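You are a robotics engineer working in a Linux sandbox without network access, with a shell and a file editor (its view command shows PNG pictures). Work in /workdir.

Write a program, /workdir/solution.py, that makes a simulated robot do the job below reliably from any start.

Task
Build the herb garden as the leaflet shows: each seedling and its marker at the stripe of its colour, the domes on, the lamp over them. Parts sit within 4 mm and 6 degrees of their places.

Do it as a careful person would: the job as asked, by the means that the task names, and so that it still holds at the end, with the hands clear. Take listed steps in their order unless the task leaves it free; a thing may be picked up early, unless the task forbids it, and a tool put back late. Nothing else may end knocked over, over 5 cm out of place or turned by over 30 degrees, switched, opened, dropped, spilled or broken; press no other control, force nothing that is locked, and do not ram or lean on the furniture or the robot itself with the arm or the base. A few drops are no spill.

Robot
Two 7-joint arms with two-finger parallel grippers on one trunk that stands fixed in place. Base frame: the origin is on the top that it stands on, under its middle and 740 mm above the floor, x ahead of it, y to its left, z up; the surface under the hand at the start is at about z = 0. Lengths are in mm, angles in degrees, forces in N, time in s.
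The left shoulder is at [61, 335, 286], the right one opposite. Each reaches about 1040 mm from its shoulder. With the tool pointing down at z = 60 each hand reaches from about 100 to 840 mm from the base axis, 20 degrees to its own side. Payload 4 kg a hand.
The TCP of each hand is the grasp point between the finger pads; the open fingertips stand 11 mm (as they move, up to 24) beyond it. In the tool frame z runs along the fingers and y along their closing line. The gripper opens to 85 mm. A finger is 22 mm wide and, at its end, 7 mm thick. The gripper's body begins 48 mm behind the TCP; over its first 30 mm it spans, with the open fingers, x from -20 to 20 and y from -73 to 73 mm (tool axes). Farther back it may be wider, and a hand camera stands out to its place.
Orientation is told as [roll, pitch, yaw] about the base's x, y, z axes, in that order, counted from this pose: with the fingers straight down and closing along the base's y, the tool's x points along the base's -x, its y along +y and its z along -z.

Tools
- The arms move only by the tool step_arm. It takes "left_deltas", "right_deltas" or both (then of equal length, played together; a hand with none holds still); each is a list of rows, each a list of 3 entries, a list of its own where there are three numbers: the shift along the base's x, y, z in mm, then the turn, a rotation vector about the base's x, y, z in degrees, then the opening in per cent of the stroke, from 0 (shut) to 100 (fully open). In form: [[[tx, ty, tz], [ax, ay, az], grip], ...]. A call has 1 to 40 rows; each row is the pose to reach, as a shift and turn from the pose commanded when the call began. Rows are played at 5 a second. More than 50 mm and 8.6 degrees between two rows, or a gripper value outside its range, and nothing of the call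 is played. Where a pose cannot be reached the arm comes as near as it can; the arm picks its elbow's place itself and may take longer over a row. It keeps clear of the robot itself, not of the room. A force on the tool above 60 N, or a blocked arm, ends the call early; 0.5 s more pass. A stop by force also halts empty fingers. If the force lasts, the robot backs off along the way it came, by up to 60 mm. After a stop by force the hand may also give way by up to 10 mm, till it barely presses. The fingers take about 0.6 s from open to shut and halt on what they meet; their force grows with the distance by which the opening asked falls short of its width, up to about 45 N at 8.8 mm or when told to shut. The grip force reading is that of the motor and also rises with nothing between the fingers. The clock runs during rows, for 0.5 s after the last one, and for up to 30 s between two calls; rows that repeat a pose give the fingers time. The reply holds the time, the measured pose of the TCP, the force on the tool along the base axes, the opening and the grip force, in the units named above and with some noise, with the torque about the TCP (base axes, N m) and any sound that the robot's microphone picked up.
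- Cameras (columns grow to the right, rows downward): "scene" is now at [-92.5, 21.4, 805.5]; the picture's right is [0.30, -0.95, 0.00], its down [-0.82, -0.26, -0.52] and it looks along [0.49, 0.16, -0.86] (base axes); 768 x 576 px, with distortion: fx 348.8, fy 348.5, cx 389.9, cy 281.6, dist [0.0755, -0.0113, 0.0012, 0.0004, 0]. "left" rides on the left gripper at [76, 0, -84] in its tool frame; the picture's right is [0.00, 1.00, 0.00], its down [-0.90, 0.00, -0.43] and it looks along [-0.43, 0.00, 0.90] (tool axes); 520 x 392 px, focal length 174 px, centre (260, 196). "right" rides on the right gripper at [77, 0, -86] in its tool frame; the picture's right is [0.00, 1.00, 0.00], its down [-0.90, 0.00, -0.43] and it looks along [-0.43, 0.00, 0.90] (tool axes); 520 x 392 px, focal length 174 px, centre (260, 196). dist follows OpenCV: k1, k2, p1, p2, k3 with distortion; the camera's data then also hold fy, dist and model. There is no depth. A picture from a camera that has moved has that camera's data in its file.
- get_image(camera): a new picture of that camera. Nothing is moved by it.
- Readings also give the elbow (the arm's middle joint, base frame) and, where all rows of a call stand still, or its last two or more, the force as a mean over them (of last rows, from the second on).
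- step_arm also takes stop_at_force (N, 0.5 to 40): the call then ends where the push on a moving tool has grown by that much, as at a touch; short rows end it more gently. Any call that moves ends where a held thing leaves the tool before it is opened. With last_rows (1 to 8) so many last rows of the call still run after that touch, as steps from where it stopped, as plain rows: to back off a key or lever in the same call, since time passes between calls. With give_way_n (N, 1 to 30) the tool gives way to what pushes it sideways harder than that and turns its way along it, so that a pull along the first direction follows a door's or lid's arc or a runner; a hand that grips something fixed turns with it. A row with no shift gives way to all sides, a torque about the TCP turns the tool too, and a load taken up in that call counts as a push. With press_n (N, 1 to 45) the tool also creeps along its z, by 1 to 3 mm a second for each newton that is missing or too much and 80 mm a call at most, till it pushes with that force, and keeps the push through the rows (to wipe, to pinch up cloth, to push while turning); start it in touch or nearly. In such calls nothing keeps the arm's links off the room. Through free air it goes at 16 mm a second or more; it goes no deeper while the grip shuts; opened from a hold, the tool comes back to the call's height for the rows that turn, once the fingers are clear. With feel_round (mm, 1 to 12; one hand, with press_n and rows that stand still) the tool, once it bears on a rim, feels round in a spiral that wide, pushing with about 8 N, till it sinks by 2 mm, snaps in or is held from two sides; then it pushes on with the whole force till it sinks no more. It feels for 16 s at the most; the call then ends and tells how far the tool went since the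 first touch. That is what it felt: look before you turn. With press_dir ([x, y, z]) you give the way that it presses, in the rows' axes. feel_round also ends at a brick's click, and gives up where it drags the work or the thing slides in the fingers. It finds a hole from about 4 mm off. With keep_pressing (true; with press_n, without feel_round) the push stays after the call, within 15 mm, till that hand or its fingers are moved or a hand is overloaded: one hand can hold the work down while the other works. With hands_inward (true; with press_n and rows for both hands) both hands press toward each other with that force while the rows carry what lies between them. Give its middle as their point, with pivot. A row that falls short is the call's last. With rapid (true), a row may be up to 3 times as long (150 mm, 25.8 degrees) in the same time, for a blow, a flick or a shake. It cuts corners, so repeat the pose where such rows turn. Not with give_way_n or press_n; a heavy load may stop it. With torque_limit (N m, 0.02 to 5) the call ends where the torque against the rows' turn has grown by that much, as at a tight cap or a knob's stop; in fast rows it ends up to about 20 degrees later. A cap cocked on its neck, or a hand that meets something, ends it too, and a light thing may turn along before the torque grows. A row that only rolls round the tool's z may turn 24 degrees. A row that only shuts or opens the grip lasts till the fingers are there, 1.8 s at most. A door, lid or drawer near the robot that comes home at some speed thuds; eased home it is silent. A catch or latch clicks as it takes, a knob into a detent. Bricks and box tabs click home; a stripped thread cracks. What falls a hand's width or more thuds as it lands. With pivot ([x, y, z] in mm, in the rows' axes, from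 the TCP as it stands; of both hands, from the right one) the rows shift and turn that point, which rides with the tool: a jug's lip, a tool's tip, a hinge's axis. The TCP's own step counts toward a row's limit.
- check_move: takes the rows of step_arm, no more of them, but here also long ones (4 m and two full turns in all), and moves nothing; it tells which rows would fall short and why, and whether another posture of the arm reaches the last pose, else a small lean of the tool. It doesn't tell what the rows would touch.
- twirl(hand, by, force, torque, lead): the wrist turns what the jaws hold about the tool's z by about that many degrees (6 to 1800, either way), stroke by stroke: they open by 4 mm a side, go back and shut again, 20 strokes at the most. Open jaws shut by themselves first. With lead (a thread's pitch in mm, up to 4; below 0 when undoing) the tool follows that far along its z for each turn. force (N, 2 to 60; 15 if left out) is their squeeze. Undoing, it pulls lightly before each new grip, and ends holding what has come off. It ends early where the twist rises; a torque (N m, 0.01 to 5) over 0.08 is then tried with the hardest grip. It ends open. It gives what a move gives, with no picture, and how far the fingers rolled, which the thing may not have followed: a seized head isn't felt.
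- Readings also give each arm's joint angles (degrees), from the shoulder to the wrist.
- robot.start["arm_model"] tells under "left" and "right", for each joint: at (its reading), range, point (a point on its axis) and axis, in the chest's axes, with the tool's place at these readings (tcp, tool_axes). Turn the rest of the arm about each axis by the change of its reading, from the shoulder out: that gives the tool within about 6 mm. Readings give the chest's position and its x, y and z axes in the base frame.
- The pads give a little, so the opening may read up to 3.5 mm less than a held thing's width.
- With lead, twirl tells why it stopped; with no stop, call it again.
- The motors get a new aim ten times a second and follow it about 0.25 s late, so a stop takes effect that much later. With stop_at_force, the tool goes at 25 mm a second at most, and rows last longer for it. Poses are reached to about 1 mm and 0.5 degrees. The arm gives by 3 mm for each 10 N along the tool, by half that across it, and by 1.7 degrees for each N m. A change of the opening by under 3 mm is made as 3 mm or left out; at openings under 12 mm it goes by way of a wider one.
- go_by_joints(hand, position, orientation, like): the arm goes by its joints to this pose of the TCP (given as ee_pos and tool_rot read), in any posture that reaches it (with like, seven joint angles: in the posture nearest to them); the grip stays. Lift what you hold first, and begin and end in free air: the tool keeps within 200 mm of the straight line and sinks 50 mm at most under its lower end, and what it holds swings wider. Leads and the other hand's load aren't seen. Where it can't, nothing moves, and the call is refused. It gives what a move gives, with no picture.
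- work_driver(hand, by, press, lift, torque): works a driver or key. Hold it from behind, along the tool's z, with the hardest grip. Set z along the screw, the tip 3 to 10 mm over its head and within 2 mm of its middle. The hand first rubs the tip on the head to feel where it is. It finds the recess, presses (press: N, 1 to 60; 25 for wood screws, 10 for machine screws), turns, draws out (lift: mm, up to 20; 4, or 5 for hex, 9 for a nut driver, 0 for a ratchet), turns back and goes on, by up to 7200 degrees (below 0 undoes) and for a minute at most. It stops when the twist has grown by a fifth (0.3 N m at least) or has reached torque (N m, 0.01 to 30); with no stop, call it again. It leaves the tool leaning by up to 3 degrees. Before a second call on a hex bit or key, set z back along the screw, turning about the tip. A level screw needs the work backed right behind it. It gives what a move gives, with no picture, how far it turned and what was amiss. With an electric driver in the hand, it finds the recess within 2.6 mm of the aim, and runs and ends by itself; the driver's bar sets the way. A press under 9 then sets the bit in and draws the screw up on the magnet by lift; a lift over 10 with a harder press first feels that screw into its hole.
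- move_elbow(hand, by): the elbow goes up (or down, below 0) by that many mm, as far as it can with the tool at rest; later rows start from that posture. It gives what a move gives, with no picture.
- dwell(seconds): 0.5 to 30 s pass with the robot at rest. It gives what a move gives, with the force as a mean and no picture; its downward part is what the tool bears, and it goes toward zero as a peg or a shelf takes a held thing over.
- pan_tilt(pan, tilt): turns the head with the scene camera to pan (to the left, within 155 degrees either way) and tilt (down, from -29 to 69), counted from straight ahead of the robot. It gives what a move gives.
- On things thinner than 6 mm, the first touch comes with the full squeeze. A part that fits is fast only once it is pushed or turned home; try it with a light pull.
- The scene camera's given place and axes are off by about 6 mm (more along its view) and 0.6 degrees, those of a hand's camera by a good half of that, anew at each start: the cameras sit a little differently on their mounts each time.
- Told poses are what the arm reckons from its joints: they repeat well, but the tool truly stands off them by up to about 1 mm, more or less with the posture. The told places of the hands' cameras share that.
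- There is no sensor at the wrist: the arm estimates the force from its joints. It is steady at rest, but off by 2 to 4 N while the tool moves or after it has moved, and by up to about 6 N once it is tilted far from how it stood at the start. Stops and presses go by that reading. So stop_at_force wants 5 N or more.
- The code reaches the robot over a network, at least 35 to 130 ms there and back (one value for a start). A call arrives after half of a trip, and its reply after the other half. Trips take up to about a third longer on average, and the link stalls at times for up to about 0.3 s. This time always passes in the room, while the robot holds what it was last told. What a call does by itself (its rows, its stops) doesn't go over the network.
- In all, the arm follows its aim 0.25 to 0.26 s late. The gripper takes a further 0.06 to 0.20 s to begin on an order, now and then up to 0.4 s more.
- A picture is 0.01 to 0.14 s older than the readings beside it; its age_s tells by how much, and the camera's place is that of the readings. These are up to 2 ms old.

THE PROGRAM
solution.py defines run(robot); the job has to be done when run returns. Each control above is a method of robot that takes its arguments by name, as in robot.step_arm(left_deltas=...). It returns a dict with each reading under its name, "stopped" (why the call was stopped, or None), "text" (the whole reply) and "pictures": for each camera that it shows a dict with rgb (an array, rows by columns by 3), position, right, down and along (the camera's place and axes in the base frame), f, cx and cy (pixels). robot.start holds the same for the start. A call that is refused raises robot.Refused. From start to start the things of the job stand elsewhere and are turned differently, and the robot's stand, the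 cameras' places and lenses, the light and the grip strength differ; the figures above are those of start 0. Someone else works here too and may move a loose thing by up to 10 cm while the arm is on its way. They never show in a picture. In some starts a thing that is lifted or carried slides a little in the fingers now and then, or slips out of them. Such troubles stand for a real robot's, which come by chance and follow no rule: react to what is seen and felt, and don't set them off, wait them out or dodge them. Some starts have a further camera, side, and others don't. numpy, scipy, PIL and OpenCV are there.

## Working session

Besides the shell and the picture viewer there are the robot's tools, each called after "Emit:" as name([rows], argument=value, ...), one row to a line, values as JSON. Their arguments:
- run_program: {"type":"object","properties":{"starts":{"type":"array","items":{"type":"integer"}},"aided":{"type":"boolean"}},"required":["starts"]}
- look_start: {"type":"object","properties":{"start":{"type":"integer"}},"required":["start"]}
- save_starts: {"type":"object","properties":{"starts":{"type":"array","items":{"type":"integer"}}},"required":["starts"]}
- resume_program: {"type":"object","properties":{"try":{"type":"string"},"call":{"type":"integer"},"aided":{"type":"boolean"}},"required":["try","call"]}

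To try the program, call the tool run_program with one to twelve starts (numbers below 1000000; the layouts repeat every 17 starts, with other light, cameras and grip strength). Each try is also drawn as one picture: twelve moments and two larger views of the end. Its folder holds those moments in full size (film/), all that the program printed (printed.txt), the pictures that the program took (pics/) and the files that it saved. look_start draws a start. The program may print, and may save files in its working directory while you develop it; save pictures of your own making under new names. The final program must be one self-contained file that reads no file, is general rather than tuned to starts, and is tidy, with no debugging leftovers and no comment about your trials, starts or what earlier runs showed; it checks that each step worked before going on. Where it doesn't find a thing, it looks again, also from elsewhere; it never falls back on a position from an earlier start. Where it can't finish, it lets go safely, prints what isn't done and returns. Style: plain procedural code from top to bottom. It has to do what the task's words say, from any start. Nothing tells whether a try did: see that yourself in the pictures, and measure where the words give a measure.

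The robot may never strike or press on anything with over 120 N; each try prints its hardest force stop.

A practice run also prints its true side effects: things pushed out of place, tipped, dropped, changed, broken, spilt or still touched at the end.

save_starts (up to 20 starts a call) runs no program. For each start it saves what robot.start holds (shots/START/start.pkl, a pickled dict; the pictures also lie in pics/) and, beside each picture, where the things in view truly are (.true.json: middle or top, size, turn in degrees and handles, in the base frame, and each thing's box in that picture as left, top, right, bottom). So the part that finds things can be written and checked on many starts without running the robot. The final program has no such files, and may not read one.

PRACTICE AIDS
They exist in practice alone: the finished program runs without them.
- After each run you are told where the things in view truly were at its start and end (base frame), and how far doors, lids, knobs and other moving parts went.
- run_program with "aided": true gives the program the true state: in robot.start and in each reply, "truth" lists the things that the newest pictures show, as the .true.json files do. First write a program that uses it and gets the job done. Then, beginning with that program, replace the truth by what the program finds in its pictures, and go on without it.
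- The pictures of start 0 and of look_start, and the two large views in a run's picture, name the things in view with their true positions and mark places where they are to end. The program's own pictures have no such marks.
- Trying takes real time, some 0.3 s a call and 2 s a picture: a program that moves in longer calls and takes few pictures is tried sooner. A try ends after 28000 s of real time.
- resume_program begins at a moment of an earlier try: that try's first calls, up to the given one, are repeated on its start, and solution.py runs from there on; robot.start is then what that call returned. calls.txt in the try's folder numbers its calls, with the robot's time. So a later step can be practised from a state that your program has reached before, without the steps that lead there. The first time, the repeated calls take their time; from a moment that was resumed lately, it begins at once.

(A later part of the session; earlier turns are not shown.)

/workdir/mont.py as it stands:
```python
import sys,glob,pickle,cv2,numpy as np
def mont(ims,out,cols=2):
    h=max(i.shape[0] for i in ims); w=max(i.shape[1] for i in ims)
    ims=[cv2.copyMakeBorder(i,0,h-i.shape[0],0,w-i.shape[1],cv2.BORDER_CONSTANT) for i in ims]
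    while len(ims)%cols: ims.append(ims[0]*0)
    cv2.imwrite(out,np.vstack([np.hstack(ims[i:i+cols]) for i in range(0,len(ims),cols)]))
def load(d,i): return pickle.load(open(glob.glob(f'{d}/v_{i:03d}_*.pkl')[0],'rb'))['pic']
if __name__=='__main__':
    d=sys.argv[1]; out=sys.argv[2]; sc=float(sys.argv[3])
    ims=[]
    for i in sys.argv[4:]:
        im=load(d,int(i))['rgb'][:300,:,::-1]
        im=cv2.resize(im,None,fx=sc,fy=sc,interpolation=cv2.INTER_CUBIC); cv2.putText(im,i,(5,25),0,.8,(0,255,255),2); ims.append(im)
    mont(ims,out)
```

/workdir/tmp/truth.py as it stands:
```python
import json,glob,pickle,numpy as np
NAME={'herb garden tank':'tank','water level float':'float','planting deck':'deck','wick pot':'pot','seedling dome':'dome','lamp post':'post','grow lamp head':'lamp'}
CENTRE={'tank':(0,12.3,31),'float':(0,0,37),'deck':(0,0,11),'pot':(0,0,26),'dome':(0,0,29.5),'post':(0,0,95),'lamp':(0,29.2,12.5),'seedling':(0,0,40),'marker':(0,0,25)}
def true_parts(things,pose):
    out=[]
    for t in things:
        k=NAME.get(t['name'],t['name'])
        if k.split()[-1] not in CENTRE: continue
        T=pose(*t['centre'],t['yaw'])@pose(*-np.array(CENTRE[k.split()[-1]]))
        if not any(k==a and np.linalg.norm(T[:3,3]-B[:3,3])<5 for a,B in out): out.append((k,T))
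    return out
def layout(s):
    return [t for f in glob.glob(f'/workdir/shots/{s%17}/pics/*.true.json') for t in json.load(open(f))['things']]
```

```bash
cd /workdir; sed -n 150,330p runs/034_start248/log.txt | cut -c1-170 | grep -v "^  #[0-9]* step" ; ls runs/034_start248 | head -30; cat tmp/show.py; cat tmp/dev.py
```

```text
    rec float sp3.0 m0.33 s0.33 n60 d[-1.1, 0.8, 0.2, -0.0, -0.0, 0.7]
float: it is no longer where it was
  #113 picture left
  #116 picture left
    grasp float PINCH c89 left [4, 311, 30, -27, 37, 0] at [0, 14, -4] w25+16 3.3s
  #119 picture left
    rec float sp0.8 m0.65 s0.83 n74 d[-0.8, 0.5, 0.0, -0.0, -0.0, -0.1]
    rec float sp3.0 m0.66 s0.83 n74 d[-1.4, 0.7, -0.5, -0.0, -0.0, -0.2]
    rec float sp0.8 m0.66 s0.85 n74 d[-0.3, 0.1, -0.2, -0.0, -0.0, -0.0]
    rec float sp3.0 m0.66 s0.83 n74 d[-0.6, 0.2, -0.5, -0.0, -0.0, -0.1]
  #122 picture left
    rec float sp0.8 m0.42 s0.86 n39 d[-0.5, 0.2, 0.1, 0.0, 0.0, 0.0]
    rec float sp3.0 m0.44 s0.89 n40 d[-2.1, 1.1, -0.4, -0.0, -0.0, 0.3]
    rec float sp6.0 m0.30 s0.30 n53 d[-2.7, 4.3, 0.1, 0.0, -0.0, 3.0]
    rec float sp3.0 m0.25 s0.25 n53 d[-0.8, 0.1, -0.0, 0.0, -0.0, 0.1]
    rec float sp6.0 m0.10 s0.10 n96 d[-9.9, 1.8, 0.2, -0.0, 0.0, -1.4]
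    rec float sp3.0 m0.16 s0.16 n96 d[-2.1, 1.6, 0.8, -0.0, 0.0, 0.1]
    rec float sp6.0 m0.38 s0.38 n57 d[-1.2, 9.2, 0.5, -0.0, -0.0, 3.0]
    rec float sp3.0 m0.41 s0.41 n53 d[0.9, 0.5, -0.0, 0.0, 0.0, -0.1]
float: it is no longer where it was
  #126 picture left
  #129 picture left
    grasp float PINCH c99 left [4, 312, 30, -26, 37, 0] at [0, 14, -4] w25+16 3.1s
  #132 picture left
    rec float sp0.8 m0.70 s0.88 n74 d[-0.6, 0.8, -0.0, -0.0, -0.0, -0.3]
    rec float sp3.0 m0.69 s0.87 n74 d[-1.0, 1.0, -0.4, -0.0, -0.0, -0.5]
    rec float sp0.8 m0.70 s0.88 n74 d[-0.2, 0.1, -0.2, -0.0, -0.0, -0.1]
    rec float sp3.0 m0.70 s0.88 n74 d[-0.4, 0.2, -0.5, -0.0, -0.0, -0.2]
  #135 picture left
    rec float sp0.8 m0.42 s0.86 n39 d[-0.5, -0.0, -0.2, -0.0, 0.0, 0.0]
    rec float sp3.0 m0.45 s0.91 n40 d[-1.3, 0.4, -0.4, 0.0, 0.0, 0.1]
float: it is no longer where it was
  #139 picture left
  #142 picture left
    grasp float PINCH c104 left [6, 289, 33, -29, 37, 0] at [0, 22, 21] w7+16 3.2s
  #145 picture left
    rec float sp0.8 m0.74 s0.88 n76 d[-0.8, 0.7, -0.1, -0.0, -0.0, -0.0]
    rec float sp3.0 m0.75 s0.89 n76 d[-1.1, 0.8, -0.5, -0.0, -0.0, 0.0]
    rec float sp0.8 m0.73 s0.85 n76 d[-0.1, 0.1, -0.2, -0.0, -0.0, -0.0]
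    rec float sp3.0 m0.75 s0.89 n76 d[-0.3, 0.2, -0.5, -0.0, -0.0, 0.0]
  #148 picture left
    rec float sp0.8 m0.49 s0.84 n38 d[-0.6, 0.6, -0.1, -0.0, -0.0, -0.1]
    rec float sp3.0 m0.50 s0.87 n40 d[-1.1, 0.8, -0.3, -0.0, -0.0, -0.4]
    rec float sp6.0 m0.12 s0.12 n86 d[-11.9, 9.0, 0.9, -0.0, 0.0, -2.4]
    rec float sp3.0 m0.16 s0.16 n86 d[1.6, 1.5, 0.0, -0.0, 0.0, -0.1]
float: it is no longer where it was
  #151 picture left
  #154 picture left
    grasp float PINCH c109 left [4, 312, 29, -26, 37, 0] at [0, 14, -4] w25+16 3.2s
  #157 picture left
    rec float sp0.8 m0.63 s0.73 n74 d[-0.8, 0.7, 0.0, 0.0, -0.0, -0.2]
    rec float sp3.0 m0.61 s0.72 n74 d[-1.3, 0.8, -0.4, -0.0, -0.0, -0.5]
    rec float sp0.8 m0.62 s0.73 n74 d[-0.3, 0.1, -0.1, -0.0, -0.0, -0.1]
    rec float sp3.0 m0.62 s0.74 n74 d[-0.5, 0.1, -0.4, -0.0, -0.0, -0.3]
  #160 picture left
    rec float sp0.8 m0.35 s0.72 n39 d[-0.6, 0.4, -0.0, 0.0, 0.0, 0.0]
    rec float sp3.0 m0.46 s0.94 n39 d[-2.4, 1.3, -0.4, 0.0, 0.0, 0.3]
    rec float sp6.0 m0.37 s0.37 n31 d[14.0, 6.6, 0.6, 0.0, -0.0, 0.7]
    rec float sp3.0 m0.31 s0.31 n38 d[-5.8, -0.9, 0.3, 0.0, -0.0, -0.1]
    rec float sp6.0 m0.42 s0.42 n54 d[-1.6, 10.2, 0.6, -0.0, -0.0, 1.1]
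    rec float sp3.0 m0.39 s0.39 n57 d[-0.8, -0.3, 0.3, -0.0, -0.0, 0.2]
float: it is no longer where it was
  #164 picture left
  #167 picture left
    grasp float PINCH c114 left [6, 289, 33, -29, 37, 0] at [0, 22, 21] w7+16 3.9s
  #170 picture left
    rec float sp0.8 m0.70 s0.83 n76 d[-0.8, 0.4, -0.1, -0.0, -0.0, -0.3]
    rec float sp3.0 m0.70 s0.83 n76 d[-1.0, 0.5, -0.4, -0.0, -0.0, -0.4]
    rec float sp0.8 m0.72 s0.87 n76 d[-0.1, 0.0, -0.2, -0.0, -0.0, -0.1]
    rec float sp3.0 m0.71 s0.85 n76 d[-0.3, 0.1, -0.4, -0.0, -0.0, -0.1]
  #173 picture left
    rec float sp0.8 m0.45 s0.89 n40 d[-0.8, 0.5, 0.1, -0.0, -0.0, -0.1]
    rec float sp3.0 m0.47 s0.94 n42 d[-1.1, 0.6, -0.0, -0.0, -0.0, -0.9]
    rec float sp6.0 m0.89 s0.89 n27 d[3.6, -6.8, -0.5, -0.0, 0.0, 3.3]
    rec float sp3.0 m0.89 s0.89 n27 d[0.7, -0.3, -0.3, -0.0, 0.0, 0.3]
    rec float sp6.0 m0.51 s0.51 n17 d[1.8, -4.2, -0.3, 0.0, -0.0, -0.2]
    rec float sp3.0 m0.53 s0.53 n17 d[0.5, -0.2, -0.2, 0.0, -0.0, 0.0]
float: it is not between the fingers
    grasp float PINCH c56 left [84, 296, 43, -16, 30, 0] at [0, 15, -1] w25+16 3.7s
  #177 picture left
    rec float sp0.8 m0.02 s0.02 n76 d[-0.0, -0.0, 0.0, -0.0, 0.0, -0.0]
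    rec float sp3.0 m0.02 s0.02 n76 d[-0.1, -0.3, 0.0, -0.0, 0.0, -0.1]
    rec float sp6.0 m0.73 s0.82 n98 d[-0.5, -0.7, -0.6, -0.0, -0.0, -1.4]
    rec float sp3.0 m0.75 s0.85 n98 d[0.4, -0.5, -0.5, -0.0, -0.0, -0.0]
    rec float sp6.0 m0.48 s0.48 n30 d[13.4, -8.9, 0.1, -0.0, -0.0, 10.3]
    rec float sp3.0 m0.32 s0.32 n31 d[-0.4, 0.3, -0.0, 0.0, -0.0, 0.7]
    rec float sp6.0 m0.22 s0.12 n50 d[2.5, -0.7, -0.0, 0.0, 0.0, 1.8]
    rec float sp3.0 m0.20 s0.08 n50 d[0.1, -0.8, -0.0, 0.0, 0.0, 0.4]
    rec float sp0.8 m0.73 s0.81 n98 d[-0.5, 0.6, -0.5, -0.0, -0.0, -0.0]
    rec float sp3.0 m0.74 s0.84 n98 d[-0.3, 0.4, -0.7, -0.0, -0.0, -0.0]
float: it, or something beside it, is not where it was first seen
The herb garden is not finished: not done: float, deck, pot 1, pot 2, pot 3, basil seedling, thyme seedling, chives seedling, basil marker, thyme marker, chives marker, d
== end t 384 wall 734
calls.txt
film
film.png
log.txt
pics
printed.txt
s_float.pkl
solution.py
v_0003.pkl
v_0004.pkl
v_0006.pkl
v_0008.pkl
v_0011.pkl
v_0014.pkl
v_0016.pkl
v_0019.pkl
v_0021.pkl
v_0023.pkl
v_0025.pkl
v_0027.pkl
v_0030.pkl
v_0033.pkl
v_0038.pkl
v_0045.pkl
v_0048.pkl
v_0055.pkl
v_0063.pkl
v_0066.pkl
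v_0073.pkl
v_0076.pkl
exec(open('/workdir/tmp/dev.py').read())
# show.py run scale x0 y0 x1 y1 n n n ...  (n with suffix r = raw)
run=sys.argv[1]; sc=float(sys.argv[2]); x0,y0,x1,y1=[int(int(a)*sc) for a in sys.argv[3:7]]
ims=[]
for a in sys.argv[7:]:
    v=load_view(run,int(a.rstrip('r'))); im=overlay(v,sc,[] if a.endswith('r') else None)[y0:y1,x0:x1].copy()
    cv2.putText(im,a,(5,20),0,.7,(0,255,255),2); ims.append(im)
mont(ims,'tmp/a.png',max(1,min(len(ims),1700//(x1-x0))))
import sys,glob,pickle,time; sys.path[:0]=['/workdir','/workdir/tmp']
exec(''.join(open(f).read() for f in sorted(glob.glob('/workdir/src/*.py'))))
exec(open('/workdir/tmp/hook.py').read()); RESUME=None; del print
from truth import *
from mont import mont
def overlay(view,sc=1.7,names=None):
    im=cv2.resize(view['image'][:,:,::-1].astype(np.uint8),None,fx=sc,fy=sc,interpolation=cv2.INTER_CUBIC)
    for n in (parts if names is None else names):
        p=parts[n]; P,_=visible_edges(view,p['model'],p['pose'],all_but(n))
        for u in project(view,apply(p['pose'],P)): cv2.circle(im,(int((u[0]+.5)*sc),int((u[1]+.5)*sc)),0 if sc<2.5 else 1,(0,255,0),-1)
    return im
def load_view(run,n):
    d=pickle.load(open(f'{run}/v_{n:04d}.pkl','rb')); load_state(d); LOG['truth']=d['truth']
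    return make_view(d['hand'],d['pic'],width_of(d['hand']))
```

```bash
cd /workdir; python3 tmp/show.py runs/034_start248 1.6 0 0 520 392 79 79r 82 82r
```

```text
(no output)
```

View /workdir/tmp/a.png

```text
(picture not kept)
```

```bash
cd /workdir; cat src/c_vision.py | sed -n 1,400p
```

```text
# ---------------------------------------------------------------- pictures

ROWS = 300          # farther down, a hand's picture shows only the gripper
HAIR = np.array([0.5, 0.5])


def classify(image):
    """Masks of the materials, from each pixel's colour relative to the table's."""
    logs = np.log(cv2.GaussianBlur(image, (0, 0), 0.7) + 6)
    tints = np.stack([logs[..., 0] - logs[..., 1], logs[..., 2] - logs[..., 1], logs.mean(2)], -1)
    red, blue = tints[::2, ::2, 0], tints[::2, ::2, 1]
    brown = (red > 0.17) & (red < 0.44) & (abs(blue + 0.75 * red) < 0.12)
    table = np.median(tints[::2, ::2][brown], 0) if brown.sum() > 500 else np.array([0.3, -0.22, 4.5])
    a, b, light = np.moveaxis(tints - table, -1, 0)
    c = b + 0.75 * a
    return {"table": (a > -0.17) & (a < 0.12) & (c > -0.11) & (c < 0.14) & (light < 0.65) & (light > -1.),
            "wood": (a > -0.18) & (a < 0.15) & (c < -0.11) & (b > -0.58) & (b < -0.06),
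            "clay": (a > 0.12) & (b < -0.3 * a), "orange": (a > 0.06) & (b < -0.11),
            "red": (a > 0.2) & (b > -0.3 * a), "purple": (b > 0.32) & (a > -0.2),
            "yellow": (b < -0.5) & (a > -0.25) & (a < 0.1), "green": (a < -0.3) & (b > -0.13) & (b < 0.11),
            "white": (a > -0.42) & (a < -0.14) & (b > 0.08) & (light > 0.45),
            "clear": (a > -0.45) & (a < -0.19) & (b > 0.09) & (b < 0.32) & (light > -0.1)}


def told_camera(picture):
    T = np.eye(4)
    T[:3] = np.array([picture["right"], picture["down"], picture["along"], picture["position"]]).T
    return T


def make_view(hand, picture, width):
    image = picture["rgb"][:ROWS].astype(np.float32)
    told = told_camera(picture)
    view = dict(hand=hand, image=image, told=told, f=picture["f"], tool=told @ state["tool_in_camera"][hand],
                centre=np.array([picture["cx"], picture["cy"]]) - HAIR, masks=classify(image))
    fingers = np.zeros(image.shape[:2], np.uint8)
    for span in sum(finger_spans(width), []):
        fill(fingers, project(view, apply(view["tool"], list(itertools.product(*span)))), 1)
    view["clear"] = cv2.dilate(fingers, disc(2 if state["calibrated"] else 8)) == 0
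    return view


def camera(view):
    return view["told"] @ state["mount"][view["hand"]]


def project(view, points):
    C = camera(view)
    local = (points - C[:3, 3]) @ C[:3, :3]
    return local[:, :2] / np.maximum(local[:, 2:], 5.) * view["f"] + view["centre"]


def rays_of(view, pixels):
    return unit(np.c_[(pixels - view["centre"]) / view["f"], np.ones(len(pixels))]) @ camera(view)[:3, :3].T


def on_level(view, rays, z):
    """Where rays from the camera meet the level z."""
    eye = camera(view)[:3, 3]
    return eye + rays * (z - eye[2]) / np.minimum(rays[:, 2:], -0.05)


def lookup(mask, pixels):
    """A mask's values at these pixels; false outside the picture."""
    u, v = np.round(pixels).astype(int).T
    inside = (u >= 2) & (v >= 2) & (u < mask.shape[1] - 2) & (v < mask.shape[0] - 2)
    return inside & mask[v * inside, u * inside]


def disc(radius):
    return cv2.getStructuringElement(cv2.MORPH_ELLIPSE, (2 * radius + 1, 2 * radius + 1))


def fill(canvas, pixels, value):
    if len(pixels):
        cv2.fillConvexPoly(canvas, cv2.convexHull(np.round(pixels * 8).astype(np.int32)), int(value), shift=3)


def in_front(view, corners):
    """The corners of a convex piece once what lies behind the camera is cut off."""
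    C = camera(view)
    depth = (corners - C[:3, 3]) @ C[:3, 2] - 12
    ahead = depth > 0
    if ahead.all():
        return corners
    shares = depth[ahead, None] / (depth[ahead, None] - depth[~ahead])
    cuts = corners[ahead, None] + shares[..., None] * (corners[~ahead] - corners[ahead, None])
    return np.vstack([corners[ahead], cuts.reshape(-1, 3)])


def paint(view, model, T, canvas, corner=(0, 0), scale=1.):
    """Draw each piece's number, counted from 1, the nearest last."""
    eye = apply(inverse(T), camera(view)[:3, 3])
    order = sorted(range(len(model)), key=lambda i: ("planes" not in model[i], -norm(model[i]["middle"] - eye)))
    for i in order:
        if "planes" in model[i] or (model[i]["colour"] and eye[2] > model[i]["middle"][2]):
            pixels = project(view, in_front(view, apply(T, model[i]["corners"])))
            fill(canvas, (pixels + HAIR) / scale - HAIR - corner, i + 1)
    return canvas


def silhouettes(view, names):
    canvas = np.zeros(view["clear"].shape, np.uint8)
    for name in names:
        paint(view, parts[name]["model"], parts[name]["pose"], canvas)
    return canvas > 0


def explained(view, names):
    """The pixels that show these parts in their own colours."""
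    own = [silhouettes(view, [name]) & view["masks"].get(parts[name]["model"][0]["colour"], True) for name in names]
    return np.any(own, axis=0)


# ---------------------------------------------------------------- fitting a model to edges

def outline(model, eye):
    """Points and directions of the edges that face an eye given in the model's frame."""
    rows = np.vstack([piece["edges"] for piece in model if piece["edges"] is not None])
    points, along, a, b, rounding = rows[:, :3], rows[:, 3:6], rows[:, 6:9], rows[:, 9:12], rows[:, 12:]
    sight = unit(eye - points)
    front_a, front_b = (sight * a).sum(1) > 0, (sight * b).sum(1) > 0
    shown = np.where(rounding[:, 0] > 0, front_a != front_b, front_a | front_b)
    out = unit(np.cross(along, sight))
    out *= np.sign((out * (a + b)).sum(1))[:, None]
    points, along = [(points + out * rounding)[shown]], [along[shown]]
    for piece in model:
        if "profile" not in piece or piece["edges"] is None:
            continue
        offset = eye - piece["foot"]
        for (r0, z0), (r1, z1) in zip(piece["profile"], piece["profile"][1:]):
            cosine = (r0 + (r1 - r0) * (offset[2] - z0) / (z1 - z0)) / max(norm(offset[:2]), 1e-6)
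            for angle in np.arctan2(offset[1], offset[0]) + np.array([-1, 1]) * np.arccos(np.clip(cosine, -1, 1)):
                if abs(cosine) < 1:
                    ends = [piece["foot"] + [r * np.cos(angle), r * np.sin(angle), z] for r, z in ((r0, z0), (r1, z1))]
                    points.append(stations(*ends))
                    along.append(np.tile(unit(ends[1] - ends[0]), (len(points[-1]), 1)))
    return np.vstack(points), np.vstack(along)


def depths(points, eye, model, T, shrink=0.):
    """How far the rays from an eye through these points run before they enter a solid of a model."""
    back = inverse(T)
    sights, eye, nearest = unit(points - eye) @ T[:3, :3], apply(back, eye), np.full(len(points), np.inf)
    for piece in solids(model):
        near = np.flatnonzero(norm(np.cross(sights, piece["middle"] - eye)) < piece["radius"] + 2)
        if len(near):
            normals, offsets = piece["planes"][:, :3], piece["planes"][:, 3] + shrink
            rates = sights[near] @ normals.T
            crossing = -(normals @ eye + offsets) / np.where(abs(rates) < 1e-9, 1e-9, rates)
            enters = np.where(rates <= -1e-9, crossing, 0.).max(1)
            leaves = np.where(rates > -1e-9, crossing, np.inf).min(1)
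            nearest[near] = np.minimum(nearest[near], np.where(enters < leaves, enters, np.inf))
    return nearest


def in_sight(view, points, others):
    """Which points are in the picture and hidden neither by the fingers nor by these parts."""
    C = camera(view)
    shown = lookup(view["clear"], project(view, points)) & ((points - C[:3, 3]) @ C[:3, 2] > 25)
    for name in others:
        part, left = parts[name], points[shown]
        shrink = -1.5 if part["on"] in HANDS else 0.3
        shown[shown] = depths(left, C[:3, 3], part["model"], part["pose"], shrink) > norm(left - C[:3, 3])
    return shown


def visible_edges(view, model, T, others):
    """The model's edge points that the view should show, and their directions, in the model's frame."""
    eye = camera(view)[:3, 3]
    points, along = outline(model, apply(inverse(T), eye))
    world = apply(T, points)
    keep = in_sight(view, world, others) & (depths(world, eye, model, T, 0.4) > norm(world - eye))
    return points[keep], along[keep]


def probe(view, model, T, others, reach):
    """For each visible edge point: its pixel, its normal there and the contrast along that normal."""
    points, along = visible_edges(view, model, T, others)
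    if len(points) < 8:
        return None
    world, C = apply(T, points), camera(view)
    pixels = project(view, world)
    tangents = project(view, apply(T, points + along * 0.1)) - pixels
    weights = np.minimum(norm(tangents) * 20, 1.)
    tangents = unit(tangents)
    normals = tangents[:, ::-1] * [1, -1]
    local = (world - C[:3, 3]) @ C[:3, :3]
    slopes = np.c_[normals, -(normals * local[:, :2]).sum(1) / local[:, 2]] * view["f"] / local[:, 2:] @ C[:3, :3].T
    steps = np.arange(-reach - 1, reach + 1.1, 0.5)
    colours = 0.
    for side in (-1, 0, 1):
        grid = ((pixels + side * tangents)[:, None] + normals[:, None] * steps[:, None]).astype(np.float32)
        colours += cv2.remap(view["image"], grid, None, cv2.INTER_CUBIC, borderMode=cv2.BORDER_REPLICATE) / 3
    colours = colours @ model[0].get("channels", np.eye(3))
    return dict(points=points, world=world, pixels=pixels, normals=normals, slopes=slopes, weights=weights,
                contrast=norm(colours[:, 2:] - colours[:, :-2]))


def probe_all(views, model, T, others, reach):
    """The probes of several views as one; its contrast is sampled every half pixel."""
    probes = [edges for edges in (probe(view, model, T, others, reach) for view in views) if edges]
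    return {key: np.concatenate([edges[key] for edges in probes]) for key in probes[0]} if probes else None


def jacobian(edges, F):
    """How far each edge point moves along its normal, in pixels, for a twist in frame F."""
    turning = np.cross(edges["world"] - F[:3, 3], edges["slopes"]) * np.pi / 180
    return np.c_[edges["slopes"] @ F[:3, :3], turning @ F[:3, :3]]


def nearest_edges(edges, reach):
    """The offset of the best contrast peak near each point, and how much it counts."""
    contrast = edges["contrast"]
    steps = (np.arange(contrast.shape[1]) - contrast.shape[1] // 2) / 2
    left, mid, right = contrast[:, :-2], contrast[:, 1:-1], contrast[:, 2:]
    merit = np.sqrt(mid) * (mid >= left) * (mid > right) * np.exp(-(steps[1:-1] / reach) ** 2)
    rows, best = np.arange(len(merit)), merit.argmax(1)
    a, b, c = left[rows, best], mid[rows, best], right[rows, best]
    offsets = steps[best + 1] + 0.25 * np.clip((a - c) / np.minimum(a - 2 * b + c, -1e-6), -1, 1)
    return offsets, (merit.max(1) > 0) * b ** 4 / (b ** 4 + 9. ** 4)


def best_jump(edges, J, spread):
    """Of many twists within the spread, the one that lays the most points on edges."""
    strength = ndimage.gaussian_filter1d(edges["contrast"] ** 2 / (edges["contrast"] ** 2 + 25. ** 2), 1., axis=1)
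    some = np.arange(0, len(J), 1 + len(J) // 300)
    draws, best = np.random.default_rng(0).normal(size=(900, 6)), np.zeros(6)
    draws[0] = 0
    for scale in (1., 0.35):
        tried = best + draws * scale
        index = np.clip(np.round(2 * (tried * spread) @ J[some].T) + strength.shape[1] // 2, 0, strength.shape[1] - 1)
        merit = strength[some, index.astype(int)] @ edges["weights"][some] / edges["weights"][some].sum()
        best = tried[np.argmax(merit - 0.004 * (tried ** 2).sum(1))]
    return best * spread


def fit(views, model, start, spread, others=(), frame=None):
    """The pose that lays a model on the pictures' edges.

    spread: how far the start pose may be off, as three shifts and three turns in the axes of frame.
    The result's support is the share of the visible edge points that found an edge.
    """
    F = pose(*start[:3, 3]) if frame is None else frame
    spread, T, step = np.array(spread, float), start, np.zeros(6)
    edges = probe_all(views, model, T, others, 12)
    if edges:
        step = best_jump(edges, jacobian(edges, F), spread)
    for reach in (2.5, 1.5, 1.5, 1.):
        T = F @ twist(step) @ inverse(F) @ start
        edges = probe_all(views, model, T, others, 3)
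        if edges is None:
            return dict(pose=start, support=0., count=0)
        J = jacobian(edges, F @ twist(np.r_[step[:3], 0., 0., 0.]))
        offsets, found = nearest_edges(edges, reach)
        change = np.zeros(6)
        for _ in range(4):
            misses = offsets - J @ change
            weights = edges["weights"] * found / (1 + (misses / (0.35 * reach)) ** 2) / 0.6 ** 2
            H = (J.T * weights) @ J + np.diag(spread ** -2.)
            change = np.linalg.solve(H, (J.T * weights) @ offsets - step / spread ** 2)
        step = step + change
    support = np.average(found * (abs(misses) < 0.7), weights=edges["weights"])
    return dict(pose=F @ twist(step) @ inverse(F) @ start, support=support, count=edges["weights"].sum(),
                points=edges["points"], normals=edges["normals"], slopes=edges["slopes"], weights=weights,
                pixels=edges["pixels"] + edges["normals"] * offsets[:, None])


def colour_share(view, model, T, others=()):
    """The share of the model's main colour where the view should show it."""
    canvas, colour, C = paint(view, model, T, np.zeros(view["clear"].shape, np.uint8)), model[0]["colour"], camera(view)
    pixels = np.argwhere(np.isin(canvas, [i + 1 for i, piece in enumerate(model) if piece["colour"] == colour]))
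    pixels = pixels[::1 + len(pixels) // 500, ::-1]
    rays = rays_of(view, pixels)
    reach = depths(C[:3, 3] + rays, C[:3, 3], model, T)
    points = C[:3, 3] + rays * np.minimum(reach, 2000.)[:, None]
    shown = np.isfinite(reach) & in_sight(view, points, others)
    return lookup(view["masks"][colour], pixels[shown]).mean() if shown.any() else 0.


def all_but(name):
    return [other for other in parts if other != name]


def carried():
    return [name for name, part in parts.items() if part["on"] in HANDS]


def top(name):
    return max(apply(parts[name]["pose"], piece["corners"])[:, 2].max() for piece in parts[name]["model"])


# ---------------------------------------------------------------- searching a picture

def corners_of(model):
    return np.vstack([piece["corners"] for piece in solids(model)])


def hub_of(model):
    return corners_of(model).mean(0)


def match(view, model, T, masks, leeway):
    """Slide the model's coloured silhouette over the picture; the best score and the pose there."""
    corners = apply(T, corners_of(model))
    pixels, middle = project(view, corners), apply(T, model[0]["middle"])
    size = np.ptp(pixels, axis=0).max()
    level = int(np.clip(np.log2(size / 36), 0, 2))
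    scale = 2 ** level
    corner = np.floor(pixels.min(0) / scale).astype(int) - 4
    width, height = np.ceil(pixels.max(0) / scale).astype(int) + 5 - corner
    if size > 600 or (middle - camera(view)[:3, 3]) @ camera(view)[:3, 2] < 25:
        return 0., T
    canvas = paint(view, model, T, np.zeros((height, width), np.uint8), corner, scale)
    colours = np.array([None] + [piece["colour"] for piece in model])[canvas]
    solid = (canvas > 0).astype(np.uint8)
    around = (cv2.dilate(solid, disc(3)) > cv2.dilate(solid, disc(1))) | (colours == "other")
    present = [colour for colour in masks if (colours == colour).sum() > 3]
    if model[0]["colour"] not in present:
        return 0., T
    pad = int(leeway * view["f"] / norm(middle - camera(view)[:3, 3]) / scale) + 2 if leeway else 0
    scores = 0.
    for colour in present:
        inside = colours == colour
        kernel = (inside / inside.sum() - around / around.sum()).astype(np.float32) / len(present)
        shift = np.array([[1., 0., pad - corner[0]], [0., 1., pad - corner[1]]])
        patch = cv2.warpAffine(masks[colour][level], shift, (width + 2 * pad, height + 2 * pad))
        scores = scores + cv2.matchTemplate(patch, kernel, cv2.TM_CCORR)
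    _, score, _, place = cv2.minMaxLoc(scores)
    ray = rays_of(view, project(view, middle[None]) + (np.array(place) - pad) * scale)
    return score, displaced(T, on_level(view, ray, middle[2])[0] - middle)


def pyramids(view, model, ignore=False):
    """The masks of the model's colours at three scales."""
    masks = {}
    for colour in {piece["colour"] for piece in model} & set(view["masks"]):
        mask = (view["masks"][colour] & view["clear"] & np.logical_not(ignore)).astype(np.float32)
        masks[colour] = [cv2.resize(mask, None, fx=k, fy=k, interpolation=cv2.INTER_AREA) for k in (1, 0.5, 0.25)]
    return masks


def search(view, model, stance, turns, ignore, most, around=None):
    """Poses at which the picture may show the model, best first.

    stance: how the model rests; turns: in how many directions it is tried;
    ignore: pixels that other parts explain; around: a point and a radius that limit the search.
    """
    masks = pyramids(view, model, ignore)
    hub, cell = model[0]["middle"] if len(model) < 5 else hub_of(model), 40. + 30 * (turns > 1)
    spots = np.argwhere(cv2.erode(masks[model[0]["colour"]][0], np.ones((2, 2)))[::2, ::2] > 0)[:, ::-1] * 2.
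    rays = rays_of(view, spots)
    ground = on_level(view, rays[rays[:, 2] < -0.45], apply(stance, hub)[2])[:, :2]
    ground = ground[off_table(ground) < 0]
    if around:
        ground = ground[norm(ground - around[0][:2]) < around[1]]
    _, index, counts = np.unique(np.floor(ground / cell), axis=0, return_inverse=True, return_counts=True)
    found = []
    for i in np.flatnonzero(counts >= 3):
        seed = ground[index.ravel() == i].mean(0)
        for turn in np.arange(turns) * 360. / turns:
            T = pose(yaw=turn) @ stance
            T[:2, 3] += seed - apply(T, hub)[:2]
            found.append(match(view, model, T, masks, cell * 0.7))
    best = []
    for score, T in sorted(found, key=rating, reverse=True):
        if score < 0.2 or len(best) == most:
            break
        if not any(alike(model, T, other, turns) for _, other in best):
            best.append((score, T))
    for spin in (180. / turns, 90. / turns, 45. / turns) if turns > 1 else (0.,):
        variants = [[turned_about(T, hub, [0., 0., turn]) for turn in {0., -spin, spin}] for _, T in best]
        best = [max((match(view, model, T, masks, 12.) for T in poses), key=rating) for poses in variants]
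    return sorted((item for item in best if item[0] > 0.3), key=rating, reverse=True)


def triangulate(views, model, masks, T):
    """Lift and turn a model that suits the first of two views until its silhouette suits both."""
    def rated(T):
        score, T = match(views[0], model, T, masks[0], 6.)
        return score + match(views[1], model, T, masks[1], 0.)[0], T

    hub = hub_of(model)
    sight = camera(views[0])[:3, 3] - apply(T, hub)
    best = max((rated(displaced(T, rise * sight / sight[2])) for rise in range(0, 90, 5)), key=rating)
    for size in (24., 24., 12., 12., 12., 6., 6., 6.):
        moves = [displaced(best[1], sign * size / 4 * unit(sight)) for sign in (-1, 1)]
        moves += [turned_about(best[1], hub, size * axis) for axis in np.vstack([np.eye(3), -np.eye(3)])]
        best = max([best] + [rated(move) for move in moves], key=rating)
    return best[1]


def rating(item):
    return item[0]


def turned_about(T, hub, turn):
    about = pose(*apply(T, hub))
    return about @ twist(np.r_[0., 0., 0., turn]) @ inverse(about) @ T
```

```bash
cd /workdir; grep -n "no hand can" -B25 -A14 runs/034_start252/log.txt | cut -c1-190 | grep -v "rec " | head -90
```

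```text
194-  #131 step l t240 n12 [99.6, -43.3, 68.5] [0.1, -0.2, 174.7] F[-0.2, 0.7, -0.1] w63.7 f0.1 q[80, 31, -5, 118, 4, 31, -82] 
195-  #132 picture left
198-  #133 step l t241 n2 [99.7, -43.6, 64.4] [0.1, -0.2, 174.7] F[0.2, 1.2, -0.1] w63.7 f0.1 q[80, 31, -4, 119, 4, 30, -82] 
199-  #134 step l t242 n2 [99.7, -43.5, 64.7] [0.1, -0.2, 174.7] F[0.2, 1.2, 0.2] w44.8 f16.0 q[80, 31, -4, 119, 4, 30, -82] 
200-  #135 step l t244 n6 [100.0, -43.0, 124.3] [0.1, -0.2, 174.7] F[0.3, 1.1, -0.5] w44.8 f15.9 q[79, 24, -6, 115, 3, 41, -82] 
201-  #136 step l t247 n10 [292.0, -134.2, 167.5] [-0.1, -0.3, -164.1] F[-0.2, 1.7, 0.5] w44.8 f16.3 q[64, 35, 2, 83, -1, 61, -78] 
202-  #137 picture left
203-    held pot 2 [0.89, 0.89, 0.89] d[0.2, 1.0, -0.1, -0.1, 0.3, -0.0]
205-  #138 step l t248 n1 [291.5, -133.1, 157.1] [0.0, -0.2, -164.1] F[0.4, 1.0, 0.0] w44.8 f16.0 q[64, 36, 2, 84, -1, 60, -78] 
206-  #139 step l t250 n6 [291.7, -133.3, 129.9] [-0.1, -0.2, -164.1] F[0.6, 0.5, -0.1] w44.8 f16.6 q[64, 38, 2, 86, -1, 56, -78] 
207-  #140 picture left
208-    held pot 2 [0.85, 0.85, 0.87] d[0.1, 0.9, 0.0, -0.1, 0.3, 0.0]
210-  #141 step l t251 n2 [291.4, -133.0, 126.0] [0.2, -0.8, -164.6] F[0.1, -0.2, -0.6] w44.8 f15.9 q[64, 38, 1, 87, -2, 55, -77] 
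211-  #142 step l t256 n20 [291.6, -133.5, 84.6] [0.2, -0.8, -164.6] F[0.3, 0.2, -0.8] w44.8 f16.8 q[64, 42, 1, 89, -2, 49, -77] stopped in row 20 (left hand): the force on the tool changed 
212-   depth 0 [-0.3 -0.5 -0.3 -0.2  0.2 -0.3] True
213-  #143 step l t257 n2 [291.6, -133.6, 84.5] [0.2, -0.8, -164.6] F[0.4, 0.0, -1.1] w57.0 f0.0 q[64, 42, 1, 89, -2, 49, -77] 
214-  #144 step l t258 n6 [291.3, -132.8, 139.5] [0.2, -0.8, -164.6] F[0.9, 1.3, 1.0] w57.0 f0.1 q[64, 37, 1, 86, -2, 57, -77] 
215-  #145 picture left
218-== pot 3 call 145 t 258 wall 572
219:pot 3: no hand can take it to its place
220-  #146 step l t268 n6 [291.8, -133.3, 200.7] [0.1, -0.6, -164.6] F[1.0, 1.5, 0.4] w57.0 f0.0 q[64, 33, 2, 81, -2, 66, -77] 
221-  #147 step l t271 n8 [370.8, -34.1, 339.5] [0.2, -0.3, -173.5] F[0.9, 0.7, -0.9] w57.0 f0.1 q[50, 23, 1, 71, -1, 86, -55] 
222-  #148 step l t273 n8 [428.5, 250.0, 339.7] [0.3, 0.0, 161.7] F[0.1, 0.7, -0.1] w57.0 f0.1 q[17, 9, 6, 90, -1, 80, 8] 
223-  #149 step l t275 n7 [331.8, 429.3, 340.2] [0.1, 0.1, 140.2] F[0.2, 0.5, 0.3] w57.0 f0.0 q[-2, -3, 18, 104, 1, 80, 59] 
224-  #150 step r t278 n10 [319.6, -513.7, 340.3] [0.0, -5.8, 116.9] F[-0.8, 1.0, -0.3] w84.7 f0.2 q[-30, 5, 9, 96, -3, 85, -24] 
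225-  #151 step r t280 n10 [465.5, -459.1, 339.9] [0.3, -11.4, 43.9] F[-0.3, 0.7, -0.6] w84.7 f0.0 q[-16, 12, 12, 87, -14, 77, -106] 
226-  #152 step r t283 n10 [551.6, -464.2, 214.4] [0.0, -14.8, 0.2] F[0.0, 1.1, 1.4] w84.7 f0.0 q[-8, 23, 15, 98, -15, 46, -150] 
227-  #153 picture right
228-  #154 step r t285 n3 [531.9, -464.6, 249.6] [0.0, -14.9, -0.2] F[0.2, 1.3, -0.8] w84.7 f0.1 q[-7, 18, 16, 98, -14, 51, -151] 
229-  #155 picture right
230:pot 3: no hand can take it to its place
231-  #156 step r t298 n6 [531.1, -464.9, 310.3] [-0.1, -14.9, -0.2] F[0.2, 0.5, -1.8] w84.7 f0.1 q[-6, 15, 18, 90, -11, 62, -154] 
232-  #157 step r t300 n5 [550.4, -465.8, 214.7] [-0.1, -15.2, -0.1] F[-1.4, 0.7, -0.3] w84.7 f0.0 q[-7, 23, 16, 99, -16, 46, -149] 
233-  #158 picture right
234-  #159 step r t302 n3 [532.0, -465.9, 249.7] [-0.1, -15.2, -0.1] F[-1.2, 0.8, -0.8] w84.7 f0.2 q[-8, 18, 15, 98, -13, 51, -151] 
235-  #160 picture right
236:pot 3: no hand can take it to its place
237-  #161 step r t316 n6 [532.0, -466.0, 310.3] [-0.1, -15.2, -0.1] F[-0.2, 1.6, -1.7] w84.7 f0.1 q[-7, 15, 17, 90, -11, 61, -154] 
238-  #162 step r t317 n5 [550.9, -464.9, 214.5] [-0.1, -15.0, 0.3] F[-2.1, -1.0, -1.0] w84.7 f0.1 q[-7, 23, 15, 98, -16, 46, -150] 
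239-  #163 picture right
240-  #164 step r t319 n3 [531.9, -463.7, 250.2] [-0.1, -15.0, 0.3] F[-0.5, -0.3, -0.7] w84.7 f0.0 q[-6, 18, 17, 98, -14, 51, -151] 
241-  #165 picture right
242-    grasp pot 3 c93 left [-58, 724, 65, 13, -52, 0] at [-9, 9, 64] w47+16 11.3s
243-  #166 step r t334 n10 [451.4, -456.7, 340.4] [-0.2, -11.8, 44.0] F[-1.9, 1.3, 1.0] w84.7 f0.1 q[-15, 10, 14, 90, -14, 76, -105] 
244-  #167 step r t337 n10 [312.1, -510.3, 340.5] [0.2, -5.7, 116.9] F[1.2, -0.4, -0.9] w84.7 f0.0 q[-26, 4, 13, 97, -3, 85, -24] 
245-  #168 step r t339 n10 [246.3, -551.9, 339.4] [-0.2, 0.2, -170.1] F[0.8, -0.8, -0.2] w84.7 f0.0 q[-31, -3, 18, 104, 1, 80, 59] 
246-  #169 step l t343 n10 [573.9, 131.0, 341.0] [-0.4, 23.6, 137.7] F[0.7, 0.3, -0.8] w63.3 f0.1 q[20, 18, 6, 84, -15, 58, 33] 
247-  #170 step l t345 n10 [591.9, -282.9, 340.0] [-0.1, 47.1, 135.8] F[1.6, 1.4, -1.0] w63.3 f0.0 q[57, 41, 13, 59, -7, 34, -2] 
248-  #171 step l t348 n9 [617.0, -457.6, 134.6] [-0.1, 52.7, 134.9] F[0.0, 0.3, 1.7] w63.3 f0.0 q[61, 78, 20, 21, -5, 30, -18] 
249-  #172 picture left
```

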